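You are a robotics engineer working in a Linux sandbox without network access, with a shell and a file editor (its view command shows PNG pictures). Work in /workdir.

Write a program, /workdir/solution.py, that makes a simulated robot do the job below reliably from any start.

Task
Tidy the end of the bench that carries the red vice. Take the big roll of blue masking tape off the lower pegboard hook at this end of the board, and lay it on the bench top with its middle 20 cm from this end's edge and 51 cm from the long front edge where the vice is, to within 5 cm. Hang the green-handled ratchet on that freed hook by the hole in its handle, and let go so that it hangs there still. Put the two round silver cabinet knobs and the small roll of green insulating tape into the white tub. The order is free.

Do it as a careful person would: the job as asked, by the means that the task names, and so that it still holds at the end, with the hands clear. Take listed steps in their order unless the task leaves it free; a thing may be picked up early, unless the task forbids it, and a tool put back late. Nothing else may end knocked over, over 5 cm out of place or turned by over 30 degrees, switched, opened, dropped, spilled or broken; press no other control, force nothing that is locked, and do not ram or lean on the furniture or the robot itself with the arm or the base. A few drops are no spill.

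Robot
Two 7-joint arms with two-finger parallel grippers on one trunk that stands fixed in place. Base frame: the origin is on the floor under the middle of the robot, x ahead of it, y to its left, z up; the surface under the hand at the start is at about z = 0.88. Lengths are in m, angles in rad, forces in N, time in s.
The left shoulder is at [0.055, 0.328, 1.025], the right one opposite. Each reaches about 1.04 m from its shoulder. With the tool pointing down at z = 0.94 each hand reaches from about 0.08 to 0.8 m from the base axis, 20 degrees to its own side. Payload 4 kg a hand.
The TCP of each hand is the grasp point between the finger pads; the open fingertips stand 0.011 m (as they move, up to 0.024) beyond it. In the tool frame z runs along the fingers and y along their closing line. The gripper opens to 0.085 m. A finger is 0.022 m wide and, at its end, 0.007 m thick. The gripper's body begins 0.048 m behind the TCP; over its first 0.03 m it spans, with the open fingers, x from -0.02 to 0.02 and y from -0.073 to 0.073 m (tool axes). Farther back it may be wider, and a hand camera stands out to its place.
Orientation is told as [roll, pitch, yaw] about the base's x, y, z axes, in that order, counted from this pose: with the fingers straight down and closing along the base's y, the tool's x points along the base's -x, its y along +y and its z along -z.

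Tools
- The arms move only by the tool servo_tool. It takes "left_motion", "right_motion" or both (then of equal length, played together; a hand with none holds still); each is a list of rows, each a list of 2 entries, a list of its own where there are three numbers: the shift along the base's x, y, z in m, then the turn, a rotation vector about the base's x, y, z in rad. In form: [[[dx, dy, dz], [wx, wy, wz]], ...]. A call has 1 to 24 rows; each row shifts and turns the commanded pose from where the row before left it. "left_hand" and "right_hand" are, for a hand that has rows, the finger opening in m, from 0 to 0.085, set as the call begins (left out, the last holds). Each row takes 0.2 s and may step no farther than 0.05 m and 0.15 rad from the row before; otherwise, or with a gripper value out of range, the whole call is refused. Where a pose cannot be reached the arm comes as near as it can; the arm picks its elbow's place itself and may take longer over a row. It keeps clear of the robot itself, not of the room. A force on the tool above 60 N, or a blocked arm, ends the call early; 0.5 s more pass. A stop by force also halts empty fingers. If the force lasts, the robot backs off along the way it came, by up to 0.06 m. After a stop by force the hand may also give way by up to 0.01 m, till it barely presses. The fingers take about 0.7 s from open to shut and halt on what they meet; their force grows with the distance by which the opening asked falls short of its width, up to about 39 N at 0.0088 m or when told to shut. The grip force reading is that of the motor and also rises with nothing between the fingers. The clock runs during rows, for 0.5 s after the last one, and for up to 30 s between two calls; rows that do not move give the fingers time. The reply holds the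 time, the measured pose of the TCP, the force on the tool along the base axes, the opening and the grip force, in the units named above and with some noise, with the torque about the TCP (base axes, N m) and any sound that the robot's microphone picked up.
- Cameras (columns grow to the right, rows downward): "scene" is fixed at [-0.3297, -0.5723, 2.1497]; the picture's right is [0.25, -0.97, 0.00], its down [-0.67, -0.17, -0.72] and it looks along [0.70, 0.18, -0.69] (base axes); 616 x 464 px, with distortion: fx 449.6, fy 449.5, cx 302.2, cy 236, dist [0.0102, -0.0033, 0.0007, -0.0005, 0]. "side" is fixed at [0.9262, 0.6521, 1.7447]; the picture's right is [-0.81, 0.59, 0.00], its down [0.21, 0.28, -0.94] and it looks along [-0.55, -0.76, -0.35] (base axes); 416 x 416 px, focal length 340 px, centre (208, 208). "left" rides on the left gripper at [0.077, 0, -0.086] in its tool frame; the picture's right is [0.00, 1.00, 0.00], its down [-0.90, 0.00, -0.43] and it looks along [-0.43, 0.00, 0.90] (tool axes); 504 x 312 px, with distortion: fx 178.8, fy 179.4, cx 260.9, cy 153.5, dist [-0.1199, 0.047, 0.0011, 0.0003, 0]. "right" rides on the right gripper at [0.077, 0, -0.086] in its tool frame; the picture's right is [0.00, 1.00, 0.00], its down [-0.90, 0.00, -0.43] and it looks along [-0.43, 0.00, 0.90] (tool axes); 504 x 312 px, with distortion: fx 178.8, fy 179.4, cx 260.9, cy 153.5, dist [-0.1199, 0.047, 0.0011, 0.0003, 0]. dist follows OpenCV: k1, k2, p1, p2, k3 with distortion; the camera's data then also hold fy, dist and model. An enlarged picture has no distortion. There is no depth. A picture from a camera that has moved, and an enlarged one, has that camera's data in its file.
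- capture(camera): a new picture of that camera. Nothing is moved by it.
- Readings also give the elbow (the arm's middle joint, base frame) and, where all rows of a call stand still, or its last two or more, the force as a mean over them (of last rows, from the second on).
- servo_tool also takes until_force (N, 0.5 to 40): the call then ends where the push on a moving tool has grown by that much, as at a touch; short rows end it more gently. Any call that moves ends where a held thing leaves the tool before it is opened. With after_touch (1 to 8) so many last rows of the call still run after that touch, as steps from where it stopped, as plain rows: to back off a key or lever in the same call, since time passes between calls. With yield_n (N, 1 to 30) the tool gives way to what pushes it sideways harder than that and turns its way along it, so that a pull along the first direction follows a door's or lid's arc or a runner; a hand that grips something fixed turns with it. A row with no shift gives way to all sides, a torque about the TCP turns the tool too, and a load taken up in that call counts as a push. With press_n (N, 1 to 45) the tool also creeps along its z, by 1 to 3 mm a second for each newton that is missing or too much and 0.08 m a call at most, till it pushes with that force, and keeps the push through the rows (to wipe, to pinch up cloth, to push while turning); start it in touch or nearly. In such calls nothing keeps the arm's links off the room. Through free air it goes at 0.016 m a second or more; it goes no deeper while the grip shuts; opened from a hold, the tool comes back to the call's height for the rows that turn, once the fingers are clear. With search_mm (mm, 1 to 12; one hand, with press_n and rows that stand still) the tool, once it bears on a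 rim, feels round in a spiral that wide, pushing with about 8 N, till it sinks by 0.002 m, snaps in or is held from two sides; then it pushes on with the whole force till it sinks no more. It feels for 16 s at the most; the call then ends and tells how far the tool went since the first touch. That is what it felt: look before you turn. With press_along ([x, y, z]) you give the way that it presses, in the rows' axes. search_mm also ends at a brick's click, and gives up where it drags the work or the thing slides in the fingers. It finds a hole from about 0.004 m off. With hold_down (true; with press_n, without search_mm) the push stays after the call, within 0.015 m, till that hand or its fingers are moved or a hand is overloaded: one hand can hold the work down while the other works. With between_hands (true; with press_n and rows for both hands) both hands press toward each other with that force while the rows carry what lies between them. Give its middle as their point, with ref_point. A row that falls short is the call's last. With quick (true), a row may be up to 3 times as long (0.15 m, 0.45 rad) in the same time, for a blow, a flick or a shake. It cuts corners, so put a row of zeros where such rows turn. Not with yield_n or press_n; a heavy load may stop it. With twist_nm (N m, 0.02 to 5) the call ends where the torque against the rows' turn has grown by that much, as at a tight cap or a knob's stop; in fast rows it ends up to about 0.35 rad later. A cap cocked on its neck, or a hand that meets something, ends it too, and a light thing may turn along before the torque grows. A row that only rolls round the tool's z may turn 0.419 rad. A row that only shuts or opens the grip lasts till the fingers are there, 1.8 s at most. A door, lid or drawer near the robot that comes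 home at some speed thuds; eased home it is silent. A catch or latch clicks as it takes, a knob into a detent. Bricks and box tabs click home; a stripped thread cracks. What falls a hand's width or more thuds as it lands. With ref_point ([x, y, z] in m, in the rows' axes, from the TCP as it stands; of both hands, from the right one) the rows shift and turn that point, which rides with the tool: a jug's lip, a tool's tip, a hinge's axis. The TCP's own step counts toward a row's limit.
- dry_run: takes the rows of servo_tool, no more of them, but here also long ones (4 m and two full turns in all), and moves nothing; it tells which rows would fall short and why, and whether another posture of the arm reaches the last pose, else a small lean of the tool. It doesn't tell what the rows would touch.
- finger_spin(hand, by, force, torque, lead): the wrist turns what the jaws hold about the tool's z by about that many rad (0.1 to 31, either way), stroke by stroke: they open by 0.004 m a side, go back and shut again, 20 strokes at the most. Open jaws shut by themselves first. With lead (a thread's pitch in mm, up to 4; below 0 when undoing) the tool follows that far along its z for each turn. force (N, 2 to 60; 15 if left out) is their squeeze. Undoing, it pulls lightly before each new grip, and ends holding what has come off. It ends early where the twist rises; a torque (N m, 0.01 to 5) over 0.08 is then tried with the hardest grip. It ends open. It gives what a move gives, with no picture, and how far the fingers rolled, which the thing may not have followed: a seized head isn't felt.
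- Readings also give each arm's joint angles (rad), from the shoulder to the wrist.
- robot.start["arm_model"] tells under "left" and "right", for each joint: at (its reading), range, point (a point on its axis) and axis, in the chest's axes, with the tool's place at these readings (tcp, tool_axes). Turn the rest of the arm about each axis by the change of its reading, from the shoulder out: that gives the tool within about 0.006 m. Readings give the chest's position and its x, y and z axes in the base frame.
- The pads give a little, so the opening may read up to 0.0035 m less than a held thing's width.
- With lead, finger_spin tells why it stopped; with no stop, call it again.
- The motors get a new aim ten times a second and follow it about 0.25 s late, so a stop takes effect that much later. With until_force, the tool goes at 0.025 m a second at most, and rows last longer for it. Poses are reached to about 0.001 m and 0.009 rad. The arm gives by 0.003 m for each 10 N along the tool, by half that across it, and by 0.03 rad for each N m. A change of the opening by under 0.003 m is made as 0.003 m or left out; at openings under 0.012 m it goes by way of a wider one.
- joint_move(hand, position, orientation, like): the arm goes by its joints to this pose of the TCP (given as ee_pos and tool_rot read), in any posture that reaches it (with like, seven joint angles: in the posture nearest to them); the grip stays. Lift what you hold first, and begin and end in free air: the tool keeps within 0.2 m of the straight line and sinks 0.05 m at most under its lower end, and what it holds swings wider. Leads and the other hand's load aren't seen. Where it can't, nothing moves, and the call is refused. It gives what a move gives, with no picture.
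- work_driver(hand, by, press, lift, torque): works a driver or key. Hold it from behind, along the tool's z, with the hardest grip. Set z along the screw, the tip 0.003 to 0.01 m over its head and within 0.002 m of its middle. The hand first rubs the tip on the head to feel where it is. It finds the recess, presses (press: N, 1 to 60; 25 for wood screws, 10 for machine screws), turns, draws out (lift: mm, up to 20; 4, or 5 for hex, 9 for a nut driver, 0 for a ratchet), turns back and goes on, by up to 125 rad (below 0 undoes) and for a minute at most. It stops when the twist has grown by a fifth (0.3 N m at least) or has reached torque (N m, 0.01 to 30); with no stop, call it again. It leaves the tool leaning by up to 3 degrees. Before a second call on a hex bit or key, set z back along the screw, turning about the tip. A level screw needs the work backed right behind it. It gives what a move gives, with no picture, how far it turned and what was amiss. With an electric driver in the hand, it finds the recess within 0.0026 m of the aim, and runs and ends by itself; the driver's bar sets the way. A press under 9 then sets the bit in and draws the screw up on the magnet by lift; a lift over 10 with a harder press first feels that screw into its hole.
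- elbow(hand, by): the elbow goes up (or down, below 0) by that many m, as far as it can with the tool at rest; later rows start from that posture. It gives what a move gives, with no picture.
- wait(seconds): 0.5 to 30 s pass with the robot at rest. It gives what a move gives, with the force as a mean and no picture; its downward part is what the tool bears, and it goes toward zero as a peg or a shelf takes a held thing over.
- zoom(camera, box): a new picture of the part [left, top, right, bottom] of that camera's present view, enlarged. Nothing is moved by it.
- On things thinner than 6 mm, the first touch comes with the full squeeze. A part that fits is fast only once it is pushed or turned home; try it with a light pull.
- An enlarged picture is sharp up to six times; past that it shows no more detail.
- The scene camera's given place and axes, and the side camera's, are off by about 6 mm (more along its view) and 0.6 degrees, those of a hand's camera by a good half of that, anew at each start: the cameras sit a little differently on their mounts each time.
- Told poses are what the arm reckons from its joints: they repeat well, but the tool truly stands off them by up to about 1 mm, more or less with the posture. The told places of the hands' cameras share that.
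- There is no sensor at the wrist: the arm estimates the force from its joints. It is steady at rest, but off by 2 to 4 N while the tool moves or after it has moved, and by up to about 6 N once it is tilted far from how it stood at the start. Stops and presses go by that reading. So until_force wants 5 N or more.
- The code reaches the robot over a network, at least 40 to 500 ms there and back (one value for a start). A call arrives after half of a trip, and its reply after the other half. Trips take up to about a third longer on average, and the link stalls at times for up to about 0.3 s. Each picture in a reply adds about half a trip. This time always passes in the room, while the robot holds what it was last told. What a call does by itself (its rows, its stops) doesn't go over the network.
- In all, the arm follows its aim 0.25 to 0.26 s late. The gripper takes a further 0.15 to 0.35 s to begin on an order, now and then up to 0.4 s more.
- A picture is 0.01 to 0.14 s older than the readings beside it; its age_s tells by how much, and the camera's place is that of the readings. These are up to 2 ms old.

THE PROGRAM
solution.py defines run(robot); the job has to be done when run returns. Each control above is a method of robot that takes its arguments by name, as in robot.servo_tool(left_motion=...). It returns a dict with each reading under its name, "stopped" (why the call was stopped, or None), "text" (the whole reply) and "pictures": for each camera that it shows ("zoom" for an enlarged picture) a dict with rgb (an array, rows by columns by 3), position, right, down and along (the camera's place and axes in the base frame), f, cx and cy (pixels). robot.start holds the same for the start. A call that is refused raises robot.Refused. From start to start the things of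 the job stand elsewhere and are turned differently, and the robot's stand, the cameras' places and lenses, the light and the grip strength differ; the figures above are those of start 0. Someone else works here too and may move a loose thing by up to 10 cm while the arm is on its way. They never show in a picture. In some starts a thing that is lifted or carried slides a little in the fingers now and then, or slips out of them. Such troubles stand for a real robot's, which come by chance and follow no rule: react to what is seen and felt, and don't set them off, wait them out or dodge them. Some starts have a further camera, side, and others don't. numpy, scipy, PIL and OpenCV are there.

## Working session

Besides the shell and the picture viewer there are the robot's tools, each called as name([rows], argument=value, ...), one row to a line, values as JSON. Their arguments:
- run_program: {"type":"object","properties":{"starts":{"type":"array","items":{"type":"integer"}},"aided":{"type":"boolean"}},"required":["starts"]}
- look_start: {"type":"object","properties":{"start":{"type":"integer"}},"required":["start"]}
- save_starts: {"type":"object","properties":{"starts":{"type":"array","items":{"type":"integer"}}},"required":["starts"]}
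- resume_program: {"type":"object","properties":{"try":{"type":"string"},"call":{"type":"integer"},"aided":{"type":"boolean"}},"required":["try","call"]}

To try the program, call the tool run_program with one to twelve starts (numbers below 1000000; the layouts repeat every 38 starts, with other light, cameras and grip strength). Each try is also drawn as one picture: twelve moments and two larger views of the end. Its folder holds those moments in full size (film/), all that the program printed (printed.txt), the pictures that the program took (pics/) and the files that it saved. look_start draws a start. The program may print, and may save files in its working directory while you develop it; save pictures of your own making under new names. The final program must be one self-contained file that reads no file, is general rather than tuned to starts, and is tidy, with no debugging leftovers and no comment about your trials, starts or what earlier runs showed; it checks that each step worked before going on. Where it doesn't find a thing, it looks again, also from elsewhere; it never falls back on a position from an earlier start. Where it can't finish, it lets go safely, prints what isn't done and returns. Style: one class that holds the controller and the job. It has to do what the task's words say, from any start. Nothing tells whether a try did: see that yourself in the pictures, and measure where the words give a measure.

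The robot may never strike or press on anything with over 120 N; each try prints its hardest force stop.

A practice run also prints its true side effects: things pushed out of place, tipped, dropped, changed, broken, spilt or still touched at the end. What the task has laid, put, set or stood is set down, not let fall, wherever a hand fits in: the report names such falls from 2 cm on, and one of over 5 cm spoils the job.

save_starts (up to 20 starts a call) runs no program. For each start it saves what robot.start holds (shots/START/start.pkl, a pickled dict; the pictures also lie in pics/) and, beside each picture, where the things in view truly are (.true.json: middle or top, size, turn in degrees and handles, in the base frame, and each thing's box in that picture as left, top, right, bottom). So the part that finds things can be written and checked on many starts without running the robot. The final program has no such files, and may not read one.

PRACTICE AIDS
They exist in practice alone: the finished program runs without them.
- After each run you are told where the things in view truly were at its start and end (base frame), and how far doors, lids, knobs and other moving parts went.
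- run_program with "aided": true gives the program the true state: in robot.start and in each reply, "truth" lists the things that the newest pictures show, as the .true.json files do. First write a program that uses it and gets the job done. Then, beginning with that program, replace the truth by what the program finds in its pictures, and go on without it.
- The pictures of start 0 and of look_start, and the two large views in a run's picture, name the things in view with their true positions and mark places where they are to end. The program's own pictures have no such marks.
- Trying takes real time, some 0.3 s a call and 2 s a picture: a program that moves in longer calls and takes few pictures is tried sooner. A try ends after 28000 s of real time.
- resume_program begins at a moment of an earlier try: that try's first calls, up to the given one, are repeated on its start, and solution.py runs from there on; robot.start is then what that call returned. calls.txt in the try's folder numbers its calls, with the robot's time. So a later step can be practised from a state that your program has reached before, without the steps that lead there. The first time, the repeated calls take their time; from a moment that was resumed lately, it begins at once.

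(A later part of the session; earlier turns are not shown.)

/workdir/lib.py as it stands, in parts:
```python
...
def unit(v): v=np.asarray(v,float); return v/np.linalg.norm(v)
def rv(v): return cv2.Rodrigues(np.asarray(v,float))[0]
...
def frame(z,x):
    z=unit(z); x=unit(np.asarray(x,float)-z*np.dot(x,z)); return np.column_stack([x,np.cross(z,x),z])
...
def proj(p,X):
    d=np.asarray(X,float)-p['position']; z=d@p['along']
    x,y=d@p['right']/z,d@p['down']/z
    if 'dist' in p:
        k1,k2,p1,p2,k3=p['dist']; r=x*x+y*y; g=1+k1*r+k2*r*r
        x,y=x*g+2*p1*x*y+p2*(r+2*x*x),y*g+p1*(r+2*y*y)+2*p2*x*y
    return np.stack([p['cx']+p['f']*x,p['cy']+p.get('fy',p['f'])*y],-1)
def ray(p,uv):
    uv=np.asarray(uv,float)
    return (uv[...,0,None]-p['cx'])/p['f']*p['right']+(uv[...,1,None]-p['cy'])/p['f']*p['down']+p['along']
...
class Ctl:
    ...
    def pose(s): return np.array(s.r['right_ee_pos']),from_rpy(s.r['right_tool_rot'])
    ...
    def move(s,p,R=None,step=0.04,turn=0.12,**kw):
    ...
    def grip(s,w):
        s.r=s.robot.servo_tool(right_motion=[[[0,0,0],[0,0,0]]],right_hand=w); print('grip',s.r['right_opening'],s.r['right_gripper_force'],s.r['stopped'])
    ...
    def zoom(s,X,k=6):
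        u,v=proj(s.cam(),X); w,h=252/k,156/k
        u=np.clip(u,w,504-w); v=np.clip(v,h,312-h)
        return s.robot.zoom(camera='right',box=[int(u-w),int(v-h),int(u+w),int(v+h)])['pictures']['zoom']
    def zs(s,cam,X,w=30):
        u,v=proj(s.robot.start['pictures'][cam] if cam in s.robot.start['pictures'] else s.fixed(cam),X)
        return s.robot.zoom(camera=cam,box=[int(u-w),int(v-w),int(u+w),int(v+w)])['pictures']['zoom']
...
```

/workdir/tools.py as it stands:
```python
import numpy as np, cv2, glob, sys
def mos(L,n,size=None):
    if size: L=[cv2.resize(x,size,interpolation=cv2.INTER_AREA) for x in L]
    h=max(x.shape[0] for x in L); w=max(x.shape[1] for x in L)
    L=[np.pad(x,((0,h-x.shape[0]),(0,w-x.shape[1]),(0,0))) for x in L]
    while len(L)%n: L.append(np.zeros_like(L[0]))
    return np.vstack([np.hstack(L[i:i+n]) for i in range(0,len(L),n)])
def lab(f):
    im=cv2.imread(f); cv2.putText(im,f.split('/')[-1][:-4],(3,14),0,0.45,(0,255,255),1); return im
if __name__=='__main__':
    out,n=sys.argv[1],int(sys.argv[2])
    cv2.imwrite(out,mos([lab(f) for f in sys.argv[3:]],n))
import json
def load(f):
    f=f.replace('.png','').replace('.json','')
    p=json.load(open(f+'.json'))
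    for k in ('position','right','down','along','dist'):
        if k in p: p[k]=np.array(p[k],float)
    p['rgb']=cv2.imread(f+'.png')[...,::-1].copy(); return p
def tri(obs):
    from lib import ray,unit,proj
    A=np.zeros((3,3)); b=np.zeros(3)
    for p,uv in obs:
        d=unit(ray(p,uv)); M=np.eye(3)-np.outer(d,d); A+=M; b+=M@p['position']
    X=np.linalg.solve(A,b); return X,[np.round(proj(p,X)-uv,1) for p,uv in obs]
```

run_program(starts=[1])

```text
start 1: the program ran to its end; ended at 67 s after 47 calls; force stops 0; side effects: none; picture: runs/009_start1/film.png
truly, at the start (base frame, m): masking tape middle [0.402, -0.794, 1.591], turned -11.0 degrees; ratchet middle [0.396, -0.448, 0.896], turned 44.0 degrees; bottom right pegboard hook top [0.402, -0.761, 1.629], turned 180.0 degrees; insulating tape middle [0.438, -0.289, 0.889], turned -11.0 degrees; weighing tub inside top [0.643, -0.212, 0.883], turned -114.0 degrees; cabinet knob middle [0.345, -0.33, 0.892], turned -28.0 degrees; cabinet knob middle [0.451, -0.172, 0.892], turned -45.0 degrees; vice jaw middle [0.34, -0.097, 0.958], slid to 0.0 (shut 0.0, open 0.064); weighing tub middle [0.643, -0.212, 0.905], turned -114.0 degrees; vice screw handle middle [0.316, -0.007, 0.93], turned to 0.0 degrees (shut 0.0, open 3840.0); bench grinder wheels middle [0.77, -0.43, 1.005], turned to 0.0 degrees (shut 0.0, open 180.0)
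truly, at the end (base frame, m): masking tape middle [0.4, -0.619, 0.892], turned -72.0 degrees; ratchet middle [0.503, -0.525, 0.896], turned 106.0 degrees; bottom right pegboard hook top [0.402, -0.761, 1.629], turned 180.0 degrees; insulating tape middle [0.438, -0.289, 0.889], turned -11.0 degrees; weighing tub inside top [0.643, -0.212, 0.883], turned -114.0 degrees; cabinet knob middle [0.345, -0.33, 0.892], turned -28.0 degrees; cabinet knob middle [0.451, -0.172, 0.892], turned -45.0 degrees; cross screwdriver middle [0.402, -0.799, 1.788], turned -124.0 degrees; vice screw handle middle [0.316, -0.007, 0.93], turned to 0.0 degrees (shut 0.0, open 3840.0); rubber mallet middle [0.733, -0.8, 1.73], turned 89.0 degrees
truly, parts that move: vice jaw slides from 0 (shut) to 64 (open) mm: 0 at the start, 0 to 0 on the way, 0 at the end; vice screw handle turns from 0 (shut) to 3840 (open) degrees: 0 at the start, 0 to 0 on the way, 0 at the end; bench grinder wheels turns from 0 (shut) to 180 (open) degrees: 0 at the start, 0 to 0 on the way, 0 at the end; bench grinder switch turns from -7 (shut) to 7 (open) degrees: -7 at the start, -7 to -7 on the way, -7 at the end
0.001 0.002] q [-1.274  0.342 -1.15   1.824  0.333  1.196 -2.353] F [1.8, -0.1, -3.7] [-0.23, 0.25, -0.12] open 0.0245 34.3 t 35.6
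[1.5, -0.1, -1.7]
at [ 0.4497 -0.4     1.1587] err [-0.3  0.  -1.3] [0.001 0.004 0.002] q [-0.906  0.377 -1.138  1.244  0.342  1.728 -2.522] F [0.3, 1.0, -3.0] [-0.32, 0.19, 0.13] open 0.022 34.7 t 38.5
at [ 0.4502 -0.4002  1.1592] err [ 0.2 -0.2 -0.8] [ 0.     0.003 -0.   ] q [-0.981  0.567 -1.546  1.239  0.588  1.838 -1.295] F [3.3, 0.6, -4.1] [-0.24, 0.48, 0.04] open 0.022 34.8 t 41.9
STOP stopped in row 7 (right hand): the held thing left the tool; the commanded pose is now the measured one
at [ 0.4994 -0.4781  0.9309] err [-0.6  1.9  0.9] [-0.     0.005  0.007] q [-0.981  0.789 -1.183  1.593  0.752  1.288 -1.89 ] F [3.5, 2.3, -0.5] [-0.48, 0.53, -0.14] open 0.0 28.2 t 44.2
STOP stopped in row 1 (right hand): the force on the tool changed by as much as was asked; the commanded pose now lies on the row's line, as far along as the tool got
at [ 0.4994 -0.478   0.9192] err [-0.6  2.  19.2] [-0.     0.004  0.008] q [-0.976  0.796 -1.162  1.614  0.763  1.255 -1.895] F [0.8, 1.2, -0.3] [-0.28, 0.1, -0.03] open 0.0 27.5 t 45.8
grip 0.0455 0.2 None
at [ 0.5004 -0.481   0.9996] err [ 0.4 -1.  -0.4] [0.002 0.002 0.   ] q [-0.993  0.714 -1.23   1.461  0.67   1.44  -1.817] F [0.7, 1.8, 0.0] [-0.48, 0.11, -0.1] open 0.0455 0.1 t 48.5
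at [ 0.5    -0.4557  0.9839] err [ 0.  -0.7 -0.1] [-0.001 -0.002  0.002] q [-0.18   0.737 -0.757  1.737  1.227  1.738 -2.569] F [0.7, 0.0, -1.7] [-0.34, -0.11, -0.26] open 0.0455 0.2 t 51.5
STOP stopped in row 2 (right hand): the force on the tool changed by as much as was asked; the commanded pose now lies on the row's line, as far along as the tool got
at [ 0.5001 -0.4566  0.9219] err [ 0.1 -1.6 17.9] [0.002 0.001 0.002] q [-0.162  0.853 -0.726  1.782  1.278  1.688 -2.7  ] F [1.6, 0.0, -1.1] [-0.4, 0.09, -0.2] open 0.0455 0.2 t 55.3
grip 0.0 27.4 None
at [ 0.4998 -0.4539  1.0042] err [-0.2  1.1  0.2] [ 0.002 -0.    -0.005] q [-0.152  0.684 -0.709  1.707  1.187  1.726 -2.506] F [0.4, 0.2, -2.0] [-0.33, -0.06, -0.19] open 0.0 27.5 t 59.5
at [ 0.4203 -0.4993  1.2993] err [ 0.3  0.7 -0.7] [ 0.002 -0.002  0.   ] q [ 0.     0.225 -0.447  1.632  1.358  1.958 -1.941] F [0.3, -0.5, -3.4] [-0.55, -0.05, -0.23] open 0.0 27.2 t 63.0
at [ 0.3909 -0.5793  1.6205] err [-0.1  0.7  0.5] [ 0.004 -0.01  -0.005] q [ 0.026  0.251 -0.284  0.614  1.782  1.794 -0.862] F [-0.8, 0.7, -2.7] [-0.7, 0.02, -0.15] open 0.0 27.0 t 65.5
```

```bash
cd /workdir; head -12 runs/009_start1/printed.txt | cut -c1-220; cat runs/009_start1/calls.txt | sed -n 14,32p; python3 tools.py view/a.png 4 $(ls runs/009_start1/pics/*.png | grep -v /000 | head -7)
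```

```text
grip 0.0193 34.6 None
STOP stopped in row 1 (right hand): the force on the tool changed by as much as was asked; the commanded pose now lies on the row's line, as far along as the tool got
grip 0.0396 0.0 None
at [ 0.3835 -0.4603  0.9986] err [ 0.4  0.2 -1.4] [ 0.005  0.002 -0.003] q [-1.279  0.349 -1.159  1.826  0.339  1.194 -2.363] F [1.8, 1.1, -1.2] [-0.41, 0.32, -0.09] open 0.0448 0.0 t 29.7
at [ 0.3831 -0.4595  0.9062] err [ 0.   1.  -1.3] [0.007 0.003 0.   ] q [-1.136  0.483 -1.021  2.005  0.506  0.937 -2.522] F [2.2, 0.9, -0.5] [-0.3, 0.19, -0.03] open 0.0448 0.1 t 31.4
grip 0.0245 34.4 None
[2.2, 0.0, 0.0]
at [ 0.3834 -0.4608  0.9995] err [ 0.3 -0.3 -0.5] [0.001 0.001 0.002] q [-1.274  0.342 -1.15   1.824  0.333  1.196 -2.353] F [1.8, -0.1, -3.7] [-0.23, 0.25, -0.12] open 0.0245 34.3 t 35.6
[1.5, -0.1, -1.7]
at [ 0.4497 -0.4     1.1587] err [-0.3  0.  -1.3] [0.001 0.004 0.002] q [-0.906  0.377 -1.138  1.244  0.342  1.728 -2.522] F [0.3, 1.0, -3.0] [-0.32, 0.19, 0.13] open 0.022 34.7 t 38.5
at [ 0.4502 -0.4002  1.1592] err [ 0.2 -0.2 -0.8] [ 0.     0.003 -0.   ] q [-0.981  0.567 -1.546  1.239  0.588  1.838 -1.295] F [3.3, 0.6, -4.1] [-0.24, 0.48, 0.04] open 0.022 34.8 t 41.9
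STOP stopped in row 7 (right hand): the held thing left the tool; the commanded pose is now the measured one
14 27.5 s servo_tool
15 29.7 s servo_tool
16 31.4 s servo_tool
17 32.8 s servo_tool
18 34.0 s wait
19 35.6 s servo_tool
20 36.8 s wait
21 38.5 s servo_tool
22 41.9 s servo_tool
23 42.0 s zoom
24 44.2 s servo_tool
25 45.8 s servo_tool
26 47.3 s servo_tool
27 48.5 s servo_tool
28 48.7 s zoom
29 48.9 s zoom
30 51.5 s servo_tool
31 51.6 s zoom
32 55.3 s servo_tool
```

View /workdir/view/a.png

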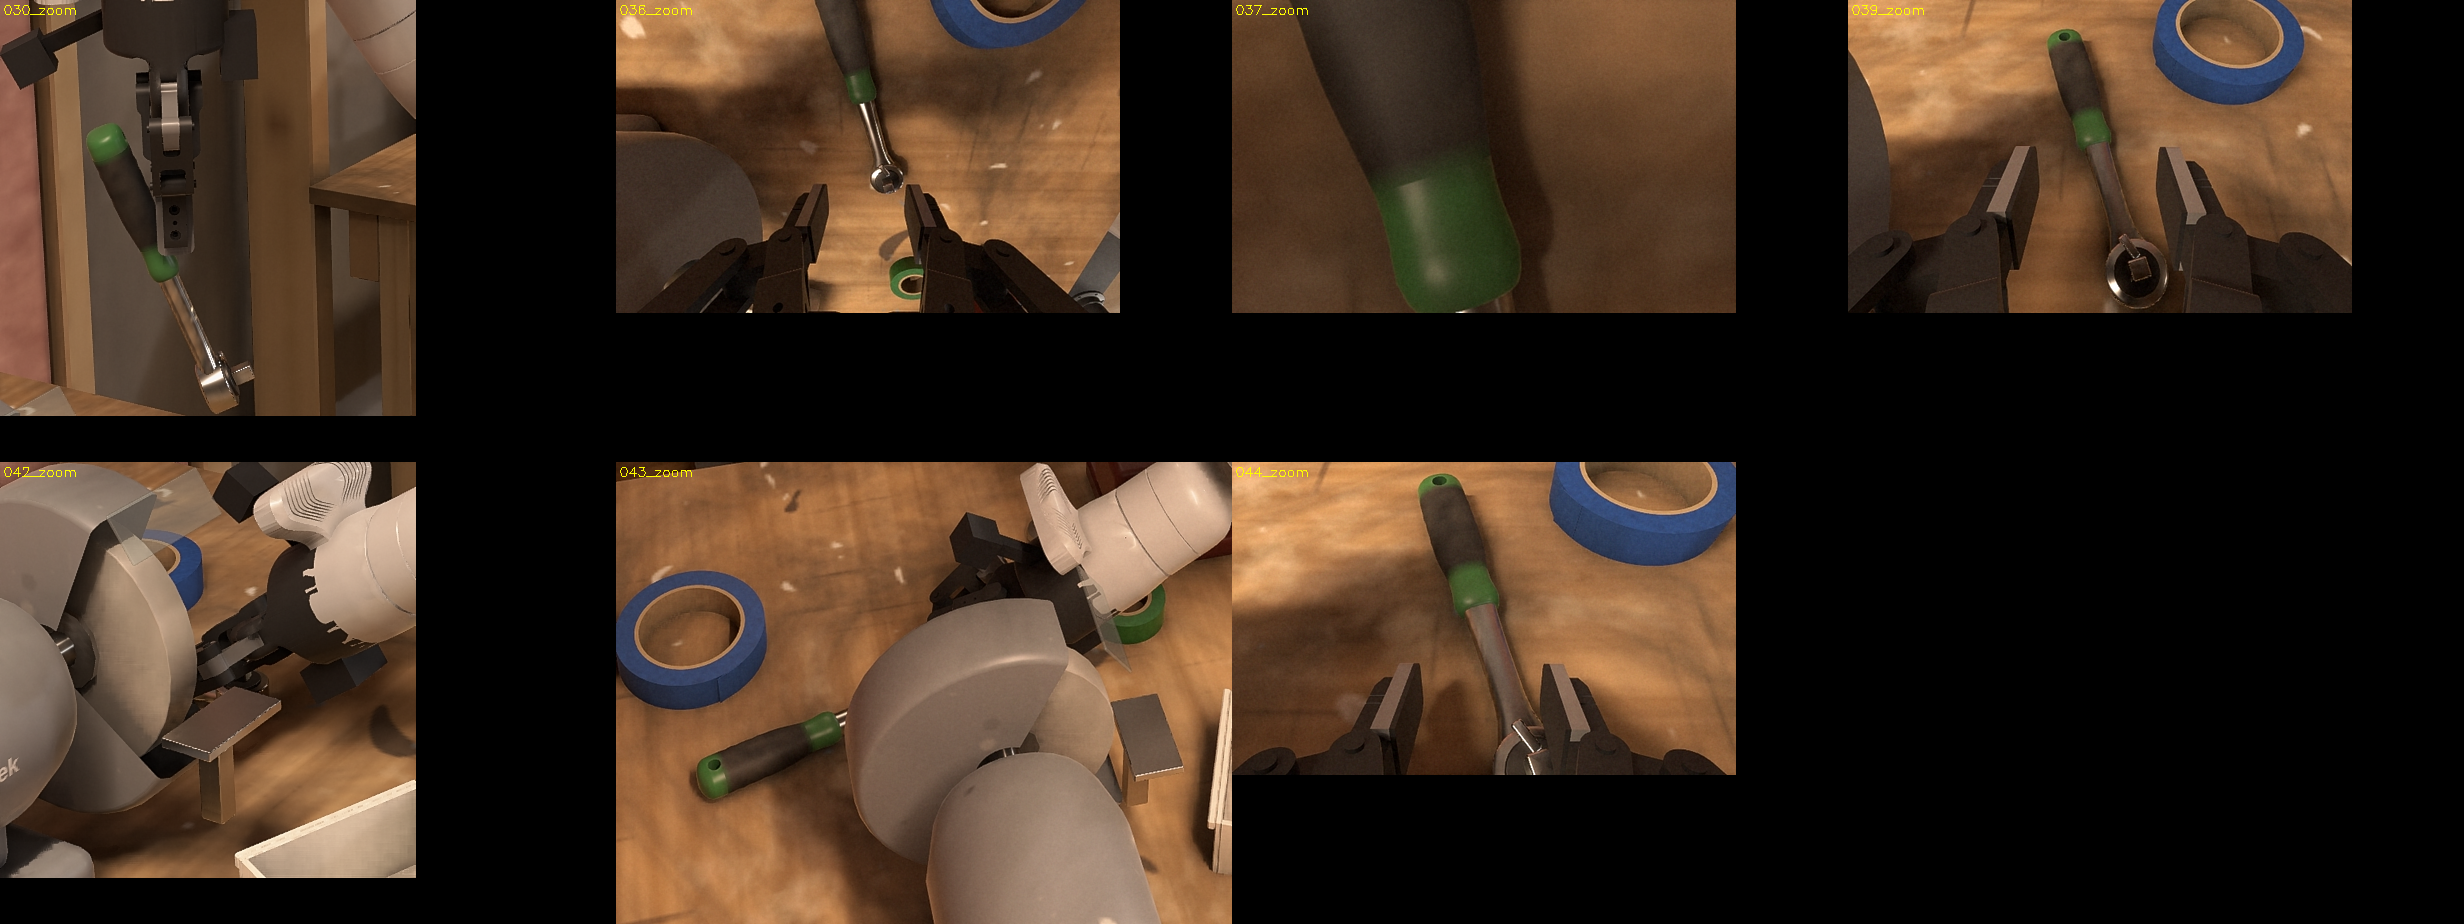

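```bash
cd /workdir; cat >> tools.py <<'EOF'
def rect(p,O,e1,e2,r1,r2,res,grid=None,gamma=0.7):
    from lib import proj
    a=np.arange(r1[0],r1[1],res); b=np.arange(r2[0],r2[1],res)
    X=np.asarray(O)+a[None,:,None]*np.asarray(e1)+b[:,None,None]*np.asarray(e2)
    uv=proj(p,X).astype('float32'); im=cv2.remap(p['rgb'][...,::-1].copy(),uv[...,0],uv[...,1],cv2.INTER_LINEAR)
    im=(255*(im/255.)**gamma).astype('uint8')
    if grid:
        for v in np.arange(np.ceil(r2[0]/grid)*grid,r2[1],grid):
            y=int(round((v-r2[0])/res)); im[min(y,len(b)-1),::3]=(0,255,255); cv2.putText(im,'%d'%round(v*1000),(0,y),0,0.35,(0,255,255))
        for v in np.arange(np.ceil(r1[0]/grid)*grid,r1[1],grid):
            x=int(round((v-r1[0])/res)); im[::3,min(x,len(a)-1)]=(0,255,255); cv2.putText(im,'%d'%round(v*1000),(x,len(b)-3),0,0.35,(0,255,255))
    return im
EOF
cat > t5.py <<'EOF'
from lib import *; from tools import *
z,(p,R)=pickle.load(open('runs/009_start1/side.pkl','rb'))
def onplane(z,uv,p,n):
    d=ray(z,uv); return z['position']+d*((p-z['position'])@n)/(d@n)
A=onplane(z,(106,143),p,R[:,1]); B=onplane(z,(217,385),p,R[:,1]); a=unit(B-A); n=np.cross(R[:,1],a); n*=np.sign(n@(onplane(z,(250,370),p,R[:,1])-B))
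i1=rect(z,A,a,-n,(-0.02,0.2),(-0.03,0.025),0.00015,0.01)
k=load('runs/004_start1/pics/008_zoom'); H=np.array([0.3284,-0.51,0.8935]); a=unit([0.4503-0.3284,-0.3905+0.51,0])
i2=rect(k,H,a,np.cross(a,[0,0,1]),(-0.02,0.2),(-0.025,0.025),0.00015,0.01)
k=load('runs/003_start1/pics/003_zoom')
i3=rect(k,H,a,np.cross(a,[0,0,1]),(-0.02,0.2),(-0.025,0.025),0.00015,0.01)
cv2.imwrite('view/a.png',np.vstack([i1,i2,i3]))
EOF
python3 t5.py
```

```text
(no output)
```

View /workdir/view/a.png

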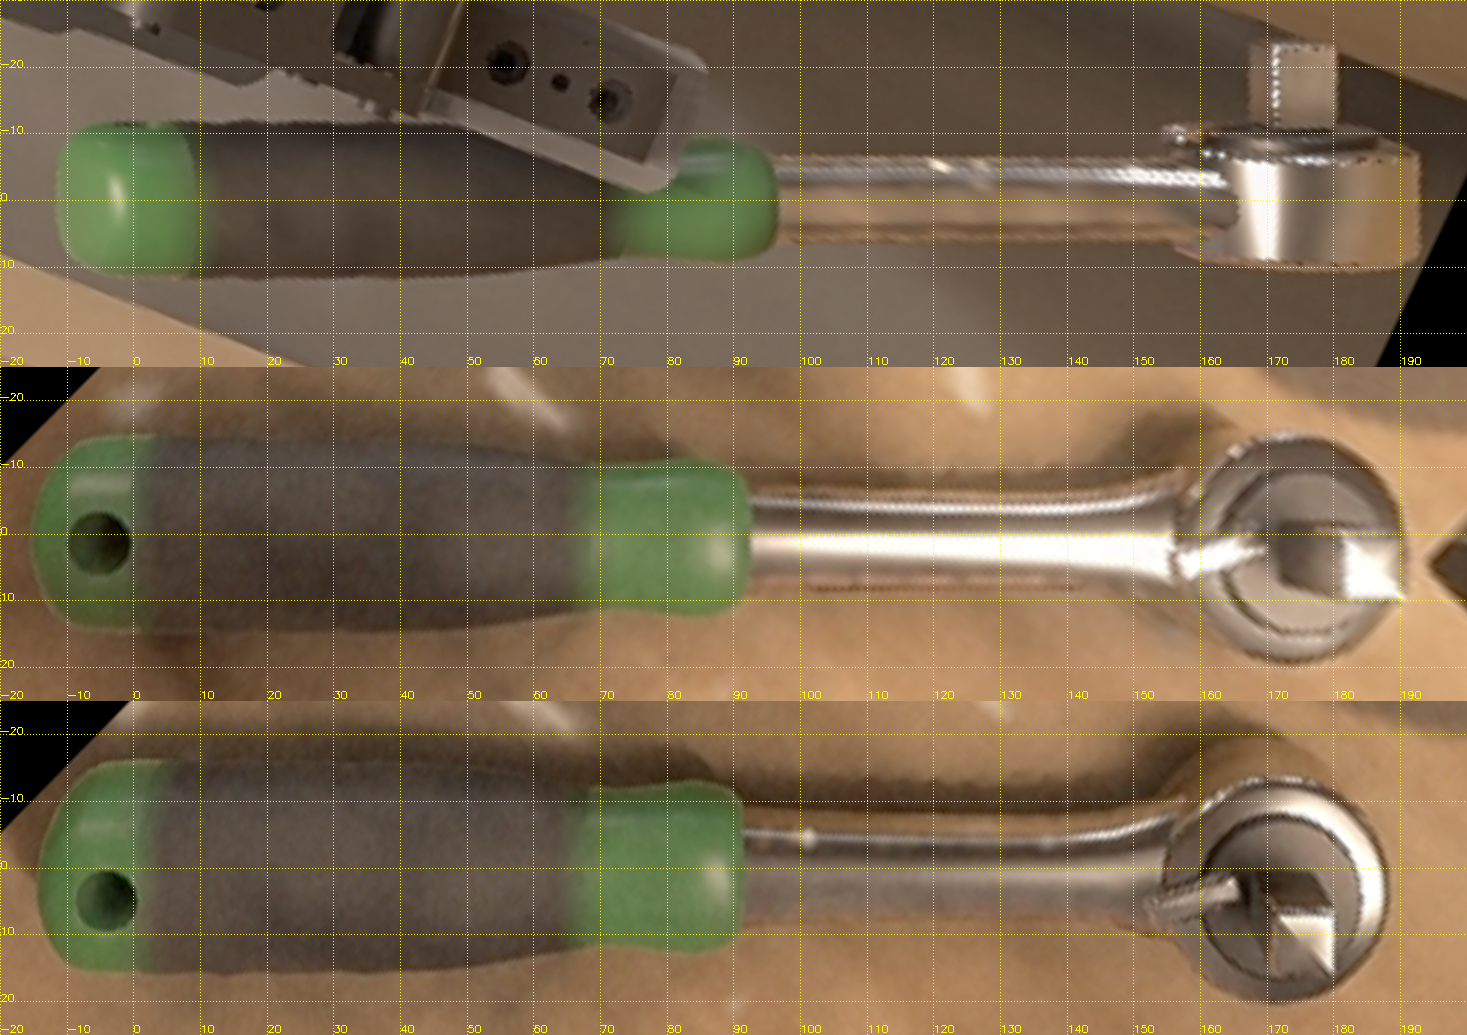

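```bash
cd /workdir
cat > e.py <<'EOF'
def run(robot):
    np.set_printoptions(precision=4,suppress=True,linewidth=170)
    print(robot.start.keys())
    c=Ctl(robot)
    Rd=frame([0,0,-1],[0,-1,0])
    a=np.array([np.cos(np.radians(44)),np.sin(np.radians(44)),0]); mid=np.array([0.396,-0.448,0.892]); hole=mid-a*0.0875
    Rg=frame([0,0,-1],-a); G=hole+a*0.115
    c.move([G[0],G[1],1.0],Rg,right_hand=0.04)
    c.move([G[0],G[1],0.9075],Rg,step=0.02); c.grip(0.0); c.zoom(hole,2)
    c.move([G[0],G[1],0.95],Rg,step=0.02); c.zoom(hole+[0,0,0.043],2)
    c.move([0.50,-0.44,0.95],Rd)
    c.move([0.50,-0.44,0.915],Rd); c.zoom([0.5,-0.555,0.9],2)
    c.move([0.50,-0.44,0.9],Rd,until_force=6); c.grip(0.04)
    c.move([0.50,-0.44,1.0],Rd); c.zoom([0.5,-0.47,0.89],1.3); c.zoom([0.5,-0.555,0.9])
    b=np.radians(55); Rt=frame([0,-np.sin(b),-np.cos(b)],[0,0,1])
    G=np.array([0.5,-0.555+0.113,0.9055])
    c.move(G+[0,0,0.06],Rt); c.zoom([0.5,-0.52,0.89],2)
    c.move(G,Rt,until_force=8); c.zoom([0.5,-0.52,0.89],2)
    c.grip(0.0); c.zoom([0.5,-0.555,0.9])
    c.move(G+[0,0,0.1],Rt,step=0.02); c.zoom([0.5,-0.555,1.0]); 
    c.move([0.42,-0.5,1.3],rv([-0.4,0,0])@Rt)
    Rk=rv([-np.radians(32),0,0])@Rt
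    c.move([0.391,-0.57,1.60],Rk); c.zs('side',c.pose()[0],45); c.zs('scene',c.pose()[0],60)
    p,R=c.pose(); H=p+R@Rt.T@[0,-0.113,-0.003]
    c.zoom(H); c.zoom([0.4,-0.7245,1.65]); c.zoom(H,2)
EOF
cat lib.py e.py > solution.py
```

```text
(no output)
```

resume_program(try="runs/009_start1", call=14)

```text
start 1: the program ran to its end; ended at 58 s after 32 calls; force stops 0; side effects: ratchet is still touched; picture: runs/010_start1/film.png
truly, at the start (base frame, m): masking tape middle [0.402, -0.794, 1.591], turned -11.0 degrees; ratchet middle [0.396, -0.448, 0.896], turned 44.0 degrees; bottom right pegboard hook top [0.402, -0.761, 1.629], turned 180.0 degrees; insulating tape middle [0.438, -0.289, 0.889], turned -11.0 degrees; weighing tub inside top [0.643, -0.212, 0.883], turned -114.0 degrees; cabinet knob middle [0.345, -0.33, 0.892], turned -28.0 degrees; cabinet knob middle [0.451, -0.172, 0.892], turned -45.0 degrees; vice jaw middle [0.34, -0.097, 0.958], slid to 0.0 (shut 0.0, open 0.064); weighing tub middle [0.643, -0.212, 0.905], turned -114.0 degrees; vice screw handle middle [0.316, -0.007, 0.93], turned to 0.0 degrees (shut 0.0, open 3840.0); bench grinder wheels middle [0.77, -0.43, 1.005], turned to 0.0 degrees (shut 0.0, open 180.0)
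truly, at the end (base frame, m): masking tape middle [0.4, -0.619, 0.892], turned -72.0 degrees; ratchet middle [0.391, -0.596, 1.605], turned 90.0 degrees; bottom right pegboard hook top [0.402, -0.761, 1.629], turned 180.0 degrees; insulating tape middle [0.438, -0.289, 0.889], turned -11.0 degrees; weighing tub inside top [0.643, -0.212, 0.883], turned -114.0 degrees; cabinet knob middle [0.345, -0.33, 0.892], turned -28.0 degrees; cabinet knob middle [0.451, -0.172, 0.892], turned -45.0 degrees; cross screwdriver middle [0.402, -0.799, 1.788], turned -124.0 degrees; vice screw handle middle [0.316, -0.007, 0.93], turned to 0.0 degrees (shut 0.0, open 3840.0); rubber mallet middle [0.733, -0.8, 1.73], turned 89.0 degrees
truly, parts that move: vice jaw slides from 0 (shut) to 64 (open) mm: 0 at the start, 0 to 0 on the way, 0 at the end; vice screw handle turns from 0 (shut) to 3840 (open) degrees: 0 at the start, 0 to 0 on the way, 0 at the end; bench grinder wheels turns from 0 (shut) to 180 (open) degrees: 0 at the start, 0 to 0 on the way, 0 at the end; bench grinder switch turns from -7 (shut) to 7 (open) degrees: -7 at the start, -7 to -7 on the way, -7 at the end
 axes', 'pictures', 'arm_model'])
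at [ 0.4157 -0.4293  0.9999] err [-0.1 -0.4 -0.1] [-0.004 -0.001 -0.002] q [-1.087  0.384 -1.103  1.77   0.368  1.215 -2.494] F [2.5, 0.3, -1.3] [-0.16, 0.32, -0.02] open 0.0396 0.1 t 30.0
at [ 0.4156 -0.4289  0.9068] err [-0.2 -0.  -0.7] [0.001 0.004 0.002] q [-0.977  0.518 -0.99   1.944  0.525  0.965 -2.639] F [2.0, 1.3, -0.5] [-0.27, 0.34, 0.05] open 0.0396 0.1 t 31.6
grip 0.016 34.5 None
at [ 0.4162 -0.4292  0.9504] err [ 0.4 -0.3  0.4] [0.    0.003 0.   ] q [-1.038  0.457 -1.059  1.868  0.45   1.086 -2.569] F [1.2, 1.2, -3.1] [-0.29, 0.25, 0.01] open 0.016 34.9 t 34.6
at [ 0.5004 -0.4406  0.9492] err [ 0.4 -0.6 -0.8] [0.002 0.007 0.001] q [-0.911  0.724 -1.161  1.595  0.682  1.29  -1.929] F [0.5, 0.8, -3.1] [-0.31, 0.03, -0.11] open 0.016 35.0 t 36.9
at [ 0.4995 -0.4396  0.9155] err [-0.5  0.4  0.5] [-0.     0.005  0.   ] q [-0.899  0.763 -1.127  1.656  0.73   1.21  -1.97 ] F [1.2, 0.2, -2.0] [-0.27, 0.17, -0.18] open 0.016 34.4 t 37.7
STOP stopped in row 1 (right hand): the force on the tool changed by as much as was asked; the commanded pose now lies on the row's line, as far along as the tool got
at [ 0.5003 -0.4408  0.907 ] err [ 0.3 -0.8  7. ] [ 0.002  0.005 -0.002] q [-0.892  0.77  -1.11   1.665  0.735  1.189 -1.974] F [2.1, 0.9, -3.1] [-0.24, 0.35, -0.05] open 0.016 34.7 t 39.4
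grip 0.04 0.0 None
at [ 0.4993 -0.4398  1.0007] err [-0.7  0.2  0.7] [0.002 0.    0.   ] q [-0.927  0.663 -1.201  1.504  0.621  1.398 -1.878] F [1.9, 1.2, 0.0] [-0.37, 0.34, -0.18] open 0.04 0.1 t 42.1
at [ 0.4998 -0.4421  0.9657] err [-0.2 -0.1  0.2] [0.002 0.001 0.001] q [-0.148  0.749 -0.73   1.737  1.196  1.693 -2.59 ] F [0.3, 1.0, -2.2] [-0.49, -0.05, -0.1] open 0.04 0.0 t 44.8
at [ 0.4998 -0.4415  0.9053] err [-0.2  0.5 -0.2] [0.003 0.001 0.002] q [-0.124  0.859 -0.691  1.777  1.244  1.635 -2.716] F [2.4, 1.2, -1.8] [-0.52, 0.07, -0.37] open 0.04 0.3 t 48.1
grip 0.0164 35.0 None
at [ 0.4992 -0.4423  1.0056] err [-0.8 -0.3  0.1] [-0.001  0.003  0.001] q [-0.166  0.686 -0.759  1.695  1.173  1.745 -2.503] F [-0.1, 1.8, -4.3] [-0.44, -0.15, -0.24] open 0.0164 34.6 t 51.9
at [ 0.4194 -0.5002  1.3005] err [-0.6 -0.2  0.5] [0.006 0.005 0.005] q [-0.038  0.215 -0.485  1.606  1.339  1.951 -1.906] F [0.9, 0.5, -5.5] [-0.6, -0.01, -0.41] open 0.0164 34.9 t 54.4
at [ 0.3911 -0.5698  1.6002] err [0.1 0.2 0.2] [0.    0.001 0.002] q [-0.051  0.213 -0.407  0.764  1.796  1.838 -0.953] F [0.3, 0.8, -5.0] [-0.5, -0.13, -0.19] open 0.0164 34.6 t 56.7
```

```bash
cd /workdir; python3 tools.py view/a.png 4 $(ls runs/010_start1/pics/*zoom.png | grep -v /000 | sed -n '2,3p;7,20p'); tail -4 runs/010_start1/calls.txt
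```

```text
43 57.6 s zoom
44 57.8 s zoom
45 58.1 s zoom
46 58.3 s zoom
```

View /workdir/view/a.png

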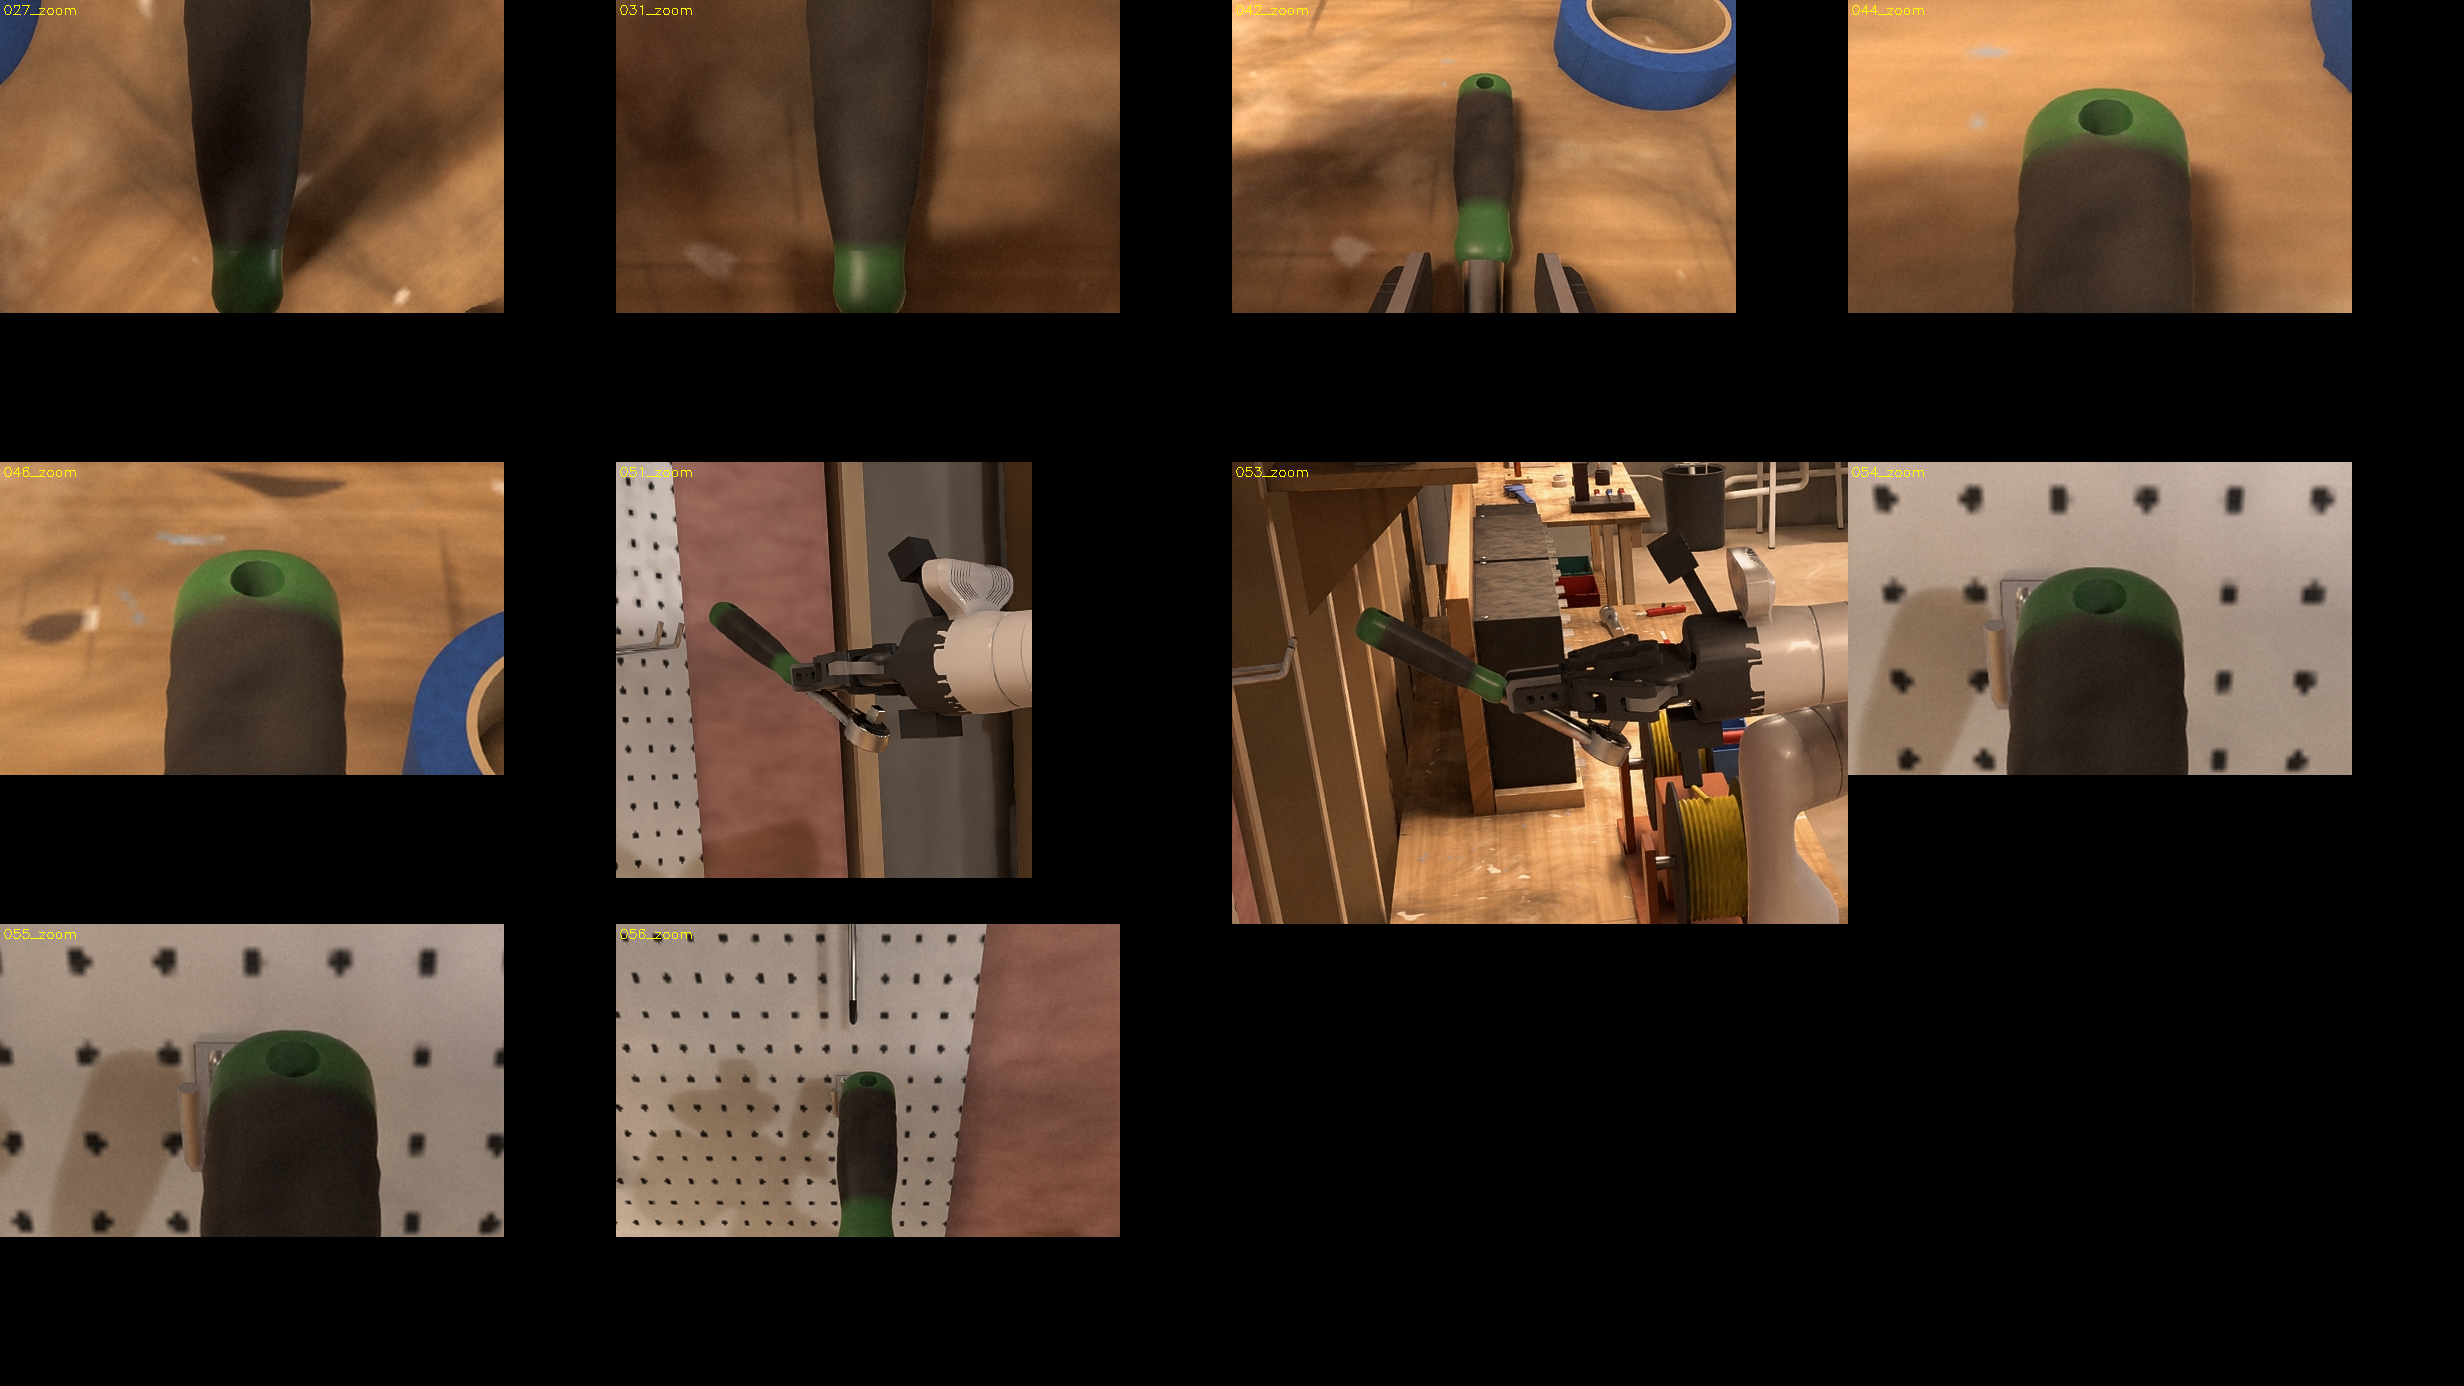

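```bash
cd /workdir; cat > e.py <<'EOF'
def run(robot):
    np.set_printoptions(precision=4,suppress=True,linewidth=170)
    c=Ctl(robot)
    b=np.radians(55); Rt=frame([0,-np.sin(b),-np.cos(b)],[0,0,1]); Rk=rv([-np.radians(32),0,0])@Rt
    for p in ([0.44,-0.58,1.60],[0.35,-0.58,1.60],[0.391,-0.57,1.55]):
        c.move(p,Rk); c.zoom([0.4,-0.7245,1.645])
    c.move([0.391,-0.57,1.60],Rk)
EOF
cat lib.py e.py > solution.py
```

```text
(no output)
```

resume_program(try="runs/010_start1", call=46)

```text
start 1: the program ran to its end; ended at 64 s after 8 calls; force stops 0; side effects: ratchet is still touched; picture: runs/011_start1/film.png
truly, at the start (base frame, m): masking tape middle [0.402, -0.794, 1.591], turned -11.0 degrees; ratchet middle [0.396, -0.448, 0.896], turned 44.0 degrees; bottom right pegboard hook top [0.402, -0.761, 1.629], turned 180.0 degrees; insulating tape middle [0.438, -0.289, 0.889], turned -11.0 degrees; weighing tub inside top [0.643, -0.212, 0.883], turned -114.0 degrees; cabinet knob middle [0.345, -0.33, 0.892], turned -28.0 degrees; cabinet knob middle [0.451, -0.172, 0.892], turned -45.0 degrees; vice jaw middle [0.34, -0.097, 0.958], slid to 0.0 (shut 0.0, open 0.064); weighing tub middle [0.643, -0.212, 0.905], turned -114.0 degrees; vice screw handle middle [0.316, -0.007, 0.93], turned to 0.0 degrees (shut 0.0, open 3840.0); bench grinder wheels middle [0.77, -0.43, 1.005], turned to 0.0 degrees (shut 0.0, open 180.0)
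truly, at the end (base frame, m): masking tape middle [0.4, -0.619, 0.892], turned -72.0 degrees; ratchet middle [0.391, -0.597, 1.606], turned 90.0 degrees; bottom right pegboard hook top [0.402, -0.761, 1.629], turned 180.0 degrees; insulating tape middle [0.438, -0.289, 0.889], turned -11.0 degrees; weighing tub inside top [0.643, -0.212, 0.883], turned -114.0 degrees; cabinet knob middle [0.345, -0.33, 0.892], turned -28.0 degrees; cabinet knob middle [0.451, -0.172, 0.892], turned -45.0 degrees; cross screwdriver middle [0.402, -0.799, 1.788], turned -124.0 degrees; vice screw handle middle [0.316, -0.007, 0.93], turned to 0.0 degrees (shut 0.0, open 3840.0); rubber mallet middle [0.733, -0.8, 1.73], turned 89.0 degrees
truly, parts that move: vice jaw slides from 0 (shut) to 64 (open) mm: 0 at the start, 0 to 0 on the way, 0 at the end; vice screw handle turns from 0 (shut) to 3840 (open) degrees: 0 at the start, 0 to 0 on the way, 0 at the end; bench grinder wheels turns from 0 (shut) to 180 (open) degrees: 0 at the start, 0 to 0 on the way, 0 at the end; bench grinder switch turns from -7 (shut) to 7 (open) degrees: -7 at the start, -7 to -7 on the way, -7 at the end
at [ 0.4405 -0.5792  1.6   ] err [0.5 0.8 0. ] [0.    0.003 0.   ] q [-0.003  0.353 -0.372  0.564  1.845  1.796 -0.892] F [0.6, 0.1, -6.2] [-0.79, -0.13, -0.39] open 0.0164 34.3 t 59.7
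at [ 0.3497 -0.5798  1.5992] err [-0.3  0.2 -0.8] [0.    0.003 0.002] q [-0.112  0.091 -0.375  0.908  1.698  1.801 -0.986] F [-0.3, 0.2, -4.5] [-0.5, -0.17, -0.16] open 0.0164 34.5 t 61.4
at [ 0.3906 -0.5693  1.5502] err [-0.4  0.7  0.2] [0.    0.002 0.002] q [-0.094  0.134 -0.379  1.038  1.679  1.829 -1.162] F [-1.0, 0.6, -5.2] [-0.54, -0.04, 0.07] open 0.0164 34.8 t 62.7
at [ 0.3912 -0.5698  1.6001] err [0.2 0.2 0.1] [-0.001  0.003  0.002] q [-0.026  0.206 -0.365  0.771  1.777  1.829 -0.955] F [-0.3, 0.9, -5.5] [-0.67, -0.04, -0.14] open 0.0164 35.2 t 64.1
```

```bash
cd /workdir; ls runs/010_start1/pics/*zoom.png runs/011_start1/pics/*zoom.png | tr '\n' ' '; python3 tools.py view/a.png 3 runs/010_start1/pics/0{37,39,44}_zoom.png $(ls runs/011_start1/pics/*zoom.png | tail -3)
```

```text
runs/010_start1/pics/025_zoom.png runs/010_start1/pics/027_zoom.png runs/010_start1/pics/031_zoom.png runs/010_start1/pics/036_zoom.png runs/010_start1/pics/037_zoom.png runs/010_start1/pics/039_zoom.png runs/010_start1/pics/042_zoom.png runs/010_start1/pics/044_zoom.png runs/010_start1/pics/046_zoom.png runs/010_start1/pics/051_zoom.png runs/010_start1/pics/053_zoom.png runs/010_start1/pics/054_zoom.png runs/010_start1/pics/055_zoom.png runs/010_start1/pics/056_zoom.png runs/011_start1/pics/058_zoom.png runs/011_start1/pics/062_zoom.png runs/011_start1/pics/064_zoom.png runs/011_start1/pics/066_zoom.png 
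```

```bash
cd /workdir; python3 tools.py view/a.png 3 runs/010_start1/pics/0{37,39,44}_zoom.png $(ls runs/011_start1/pics/*zoom.png | tail -3)
```

```text
(no output)
```

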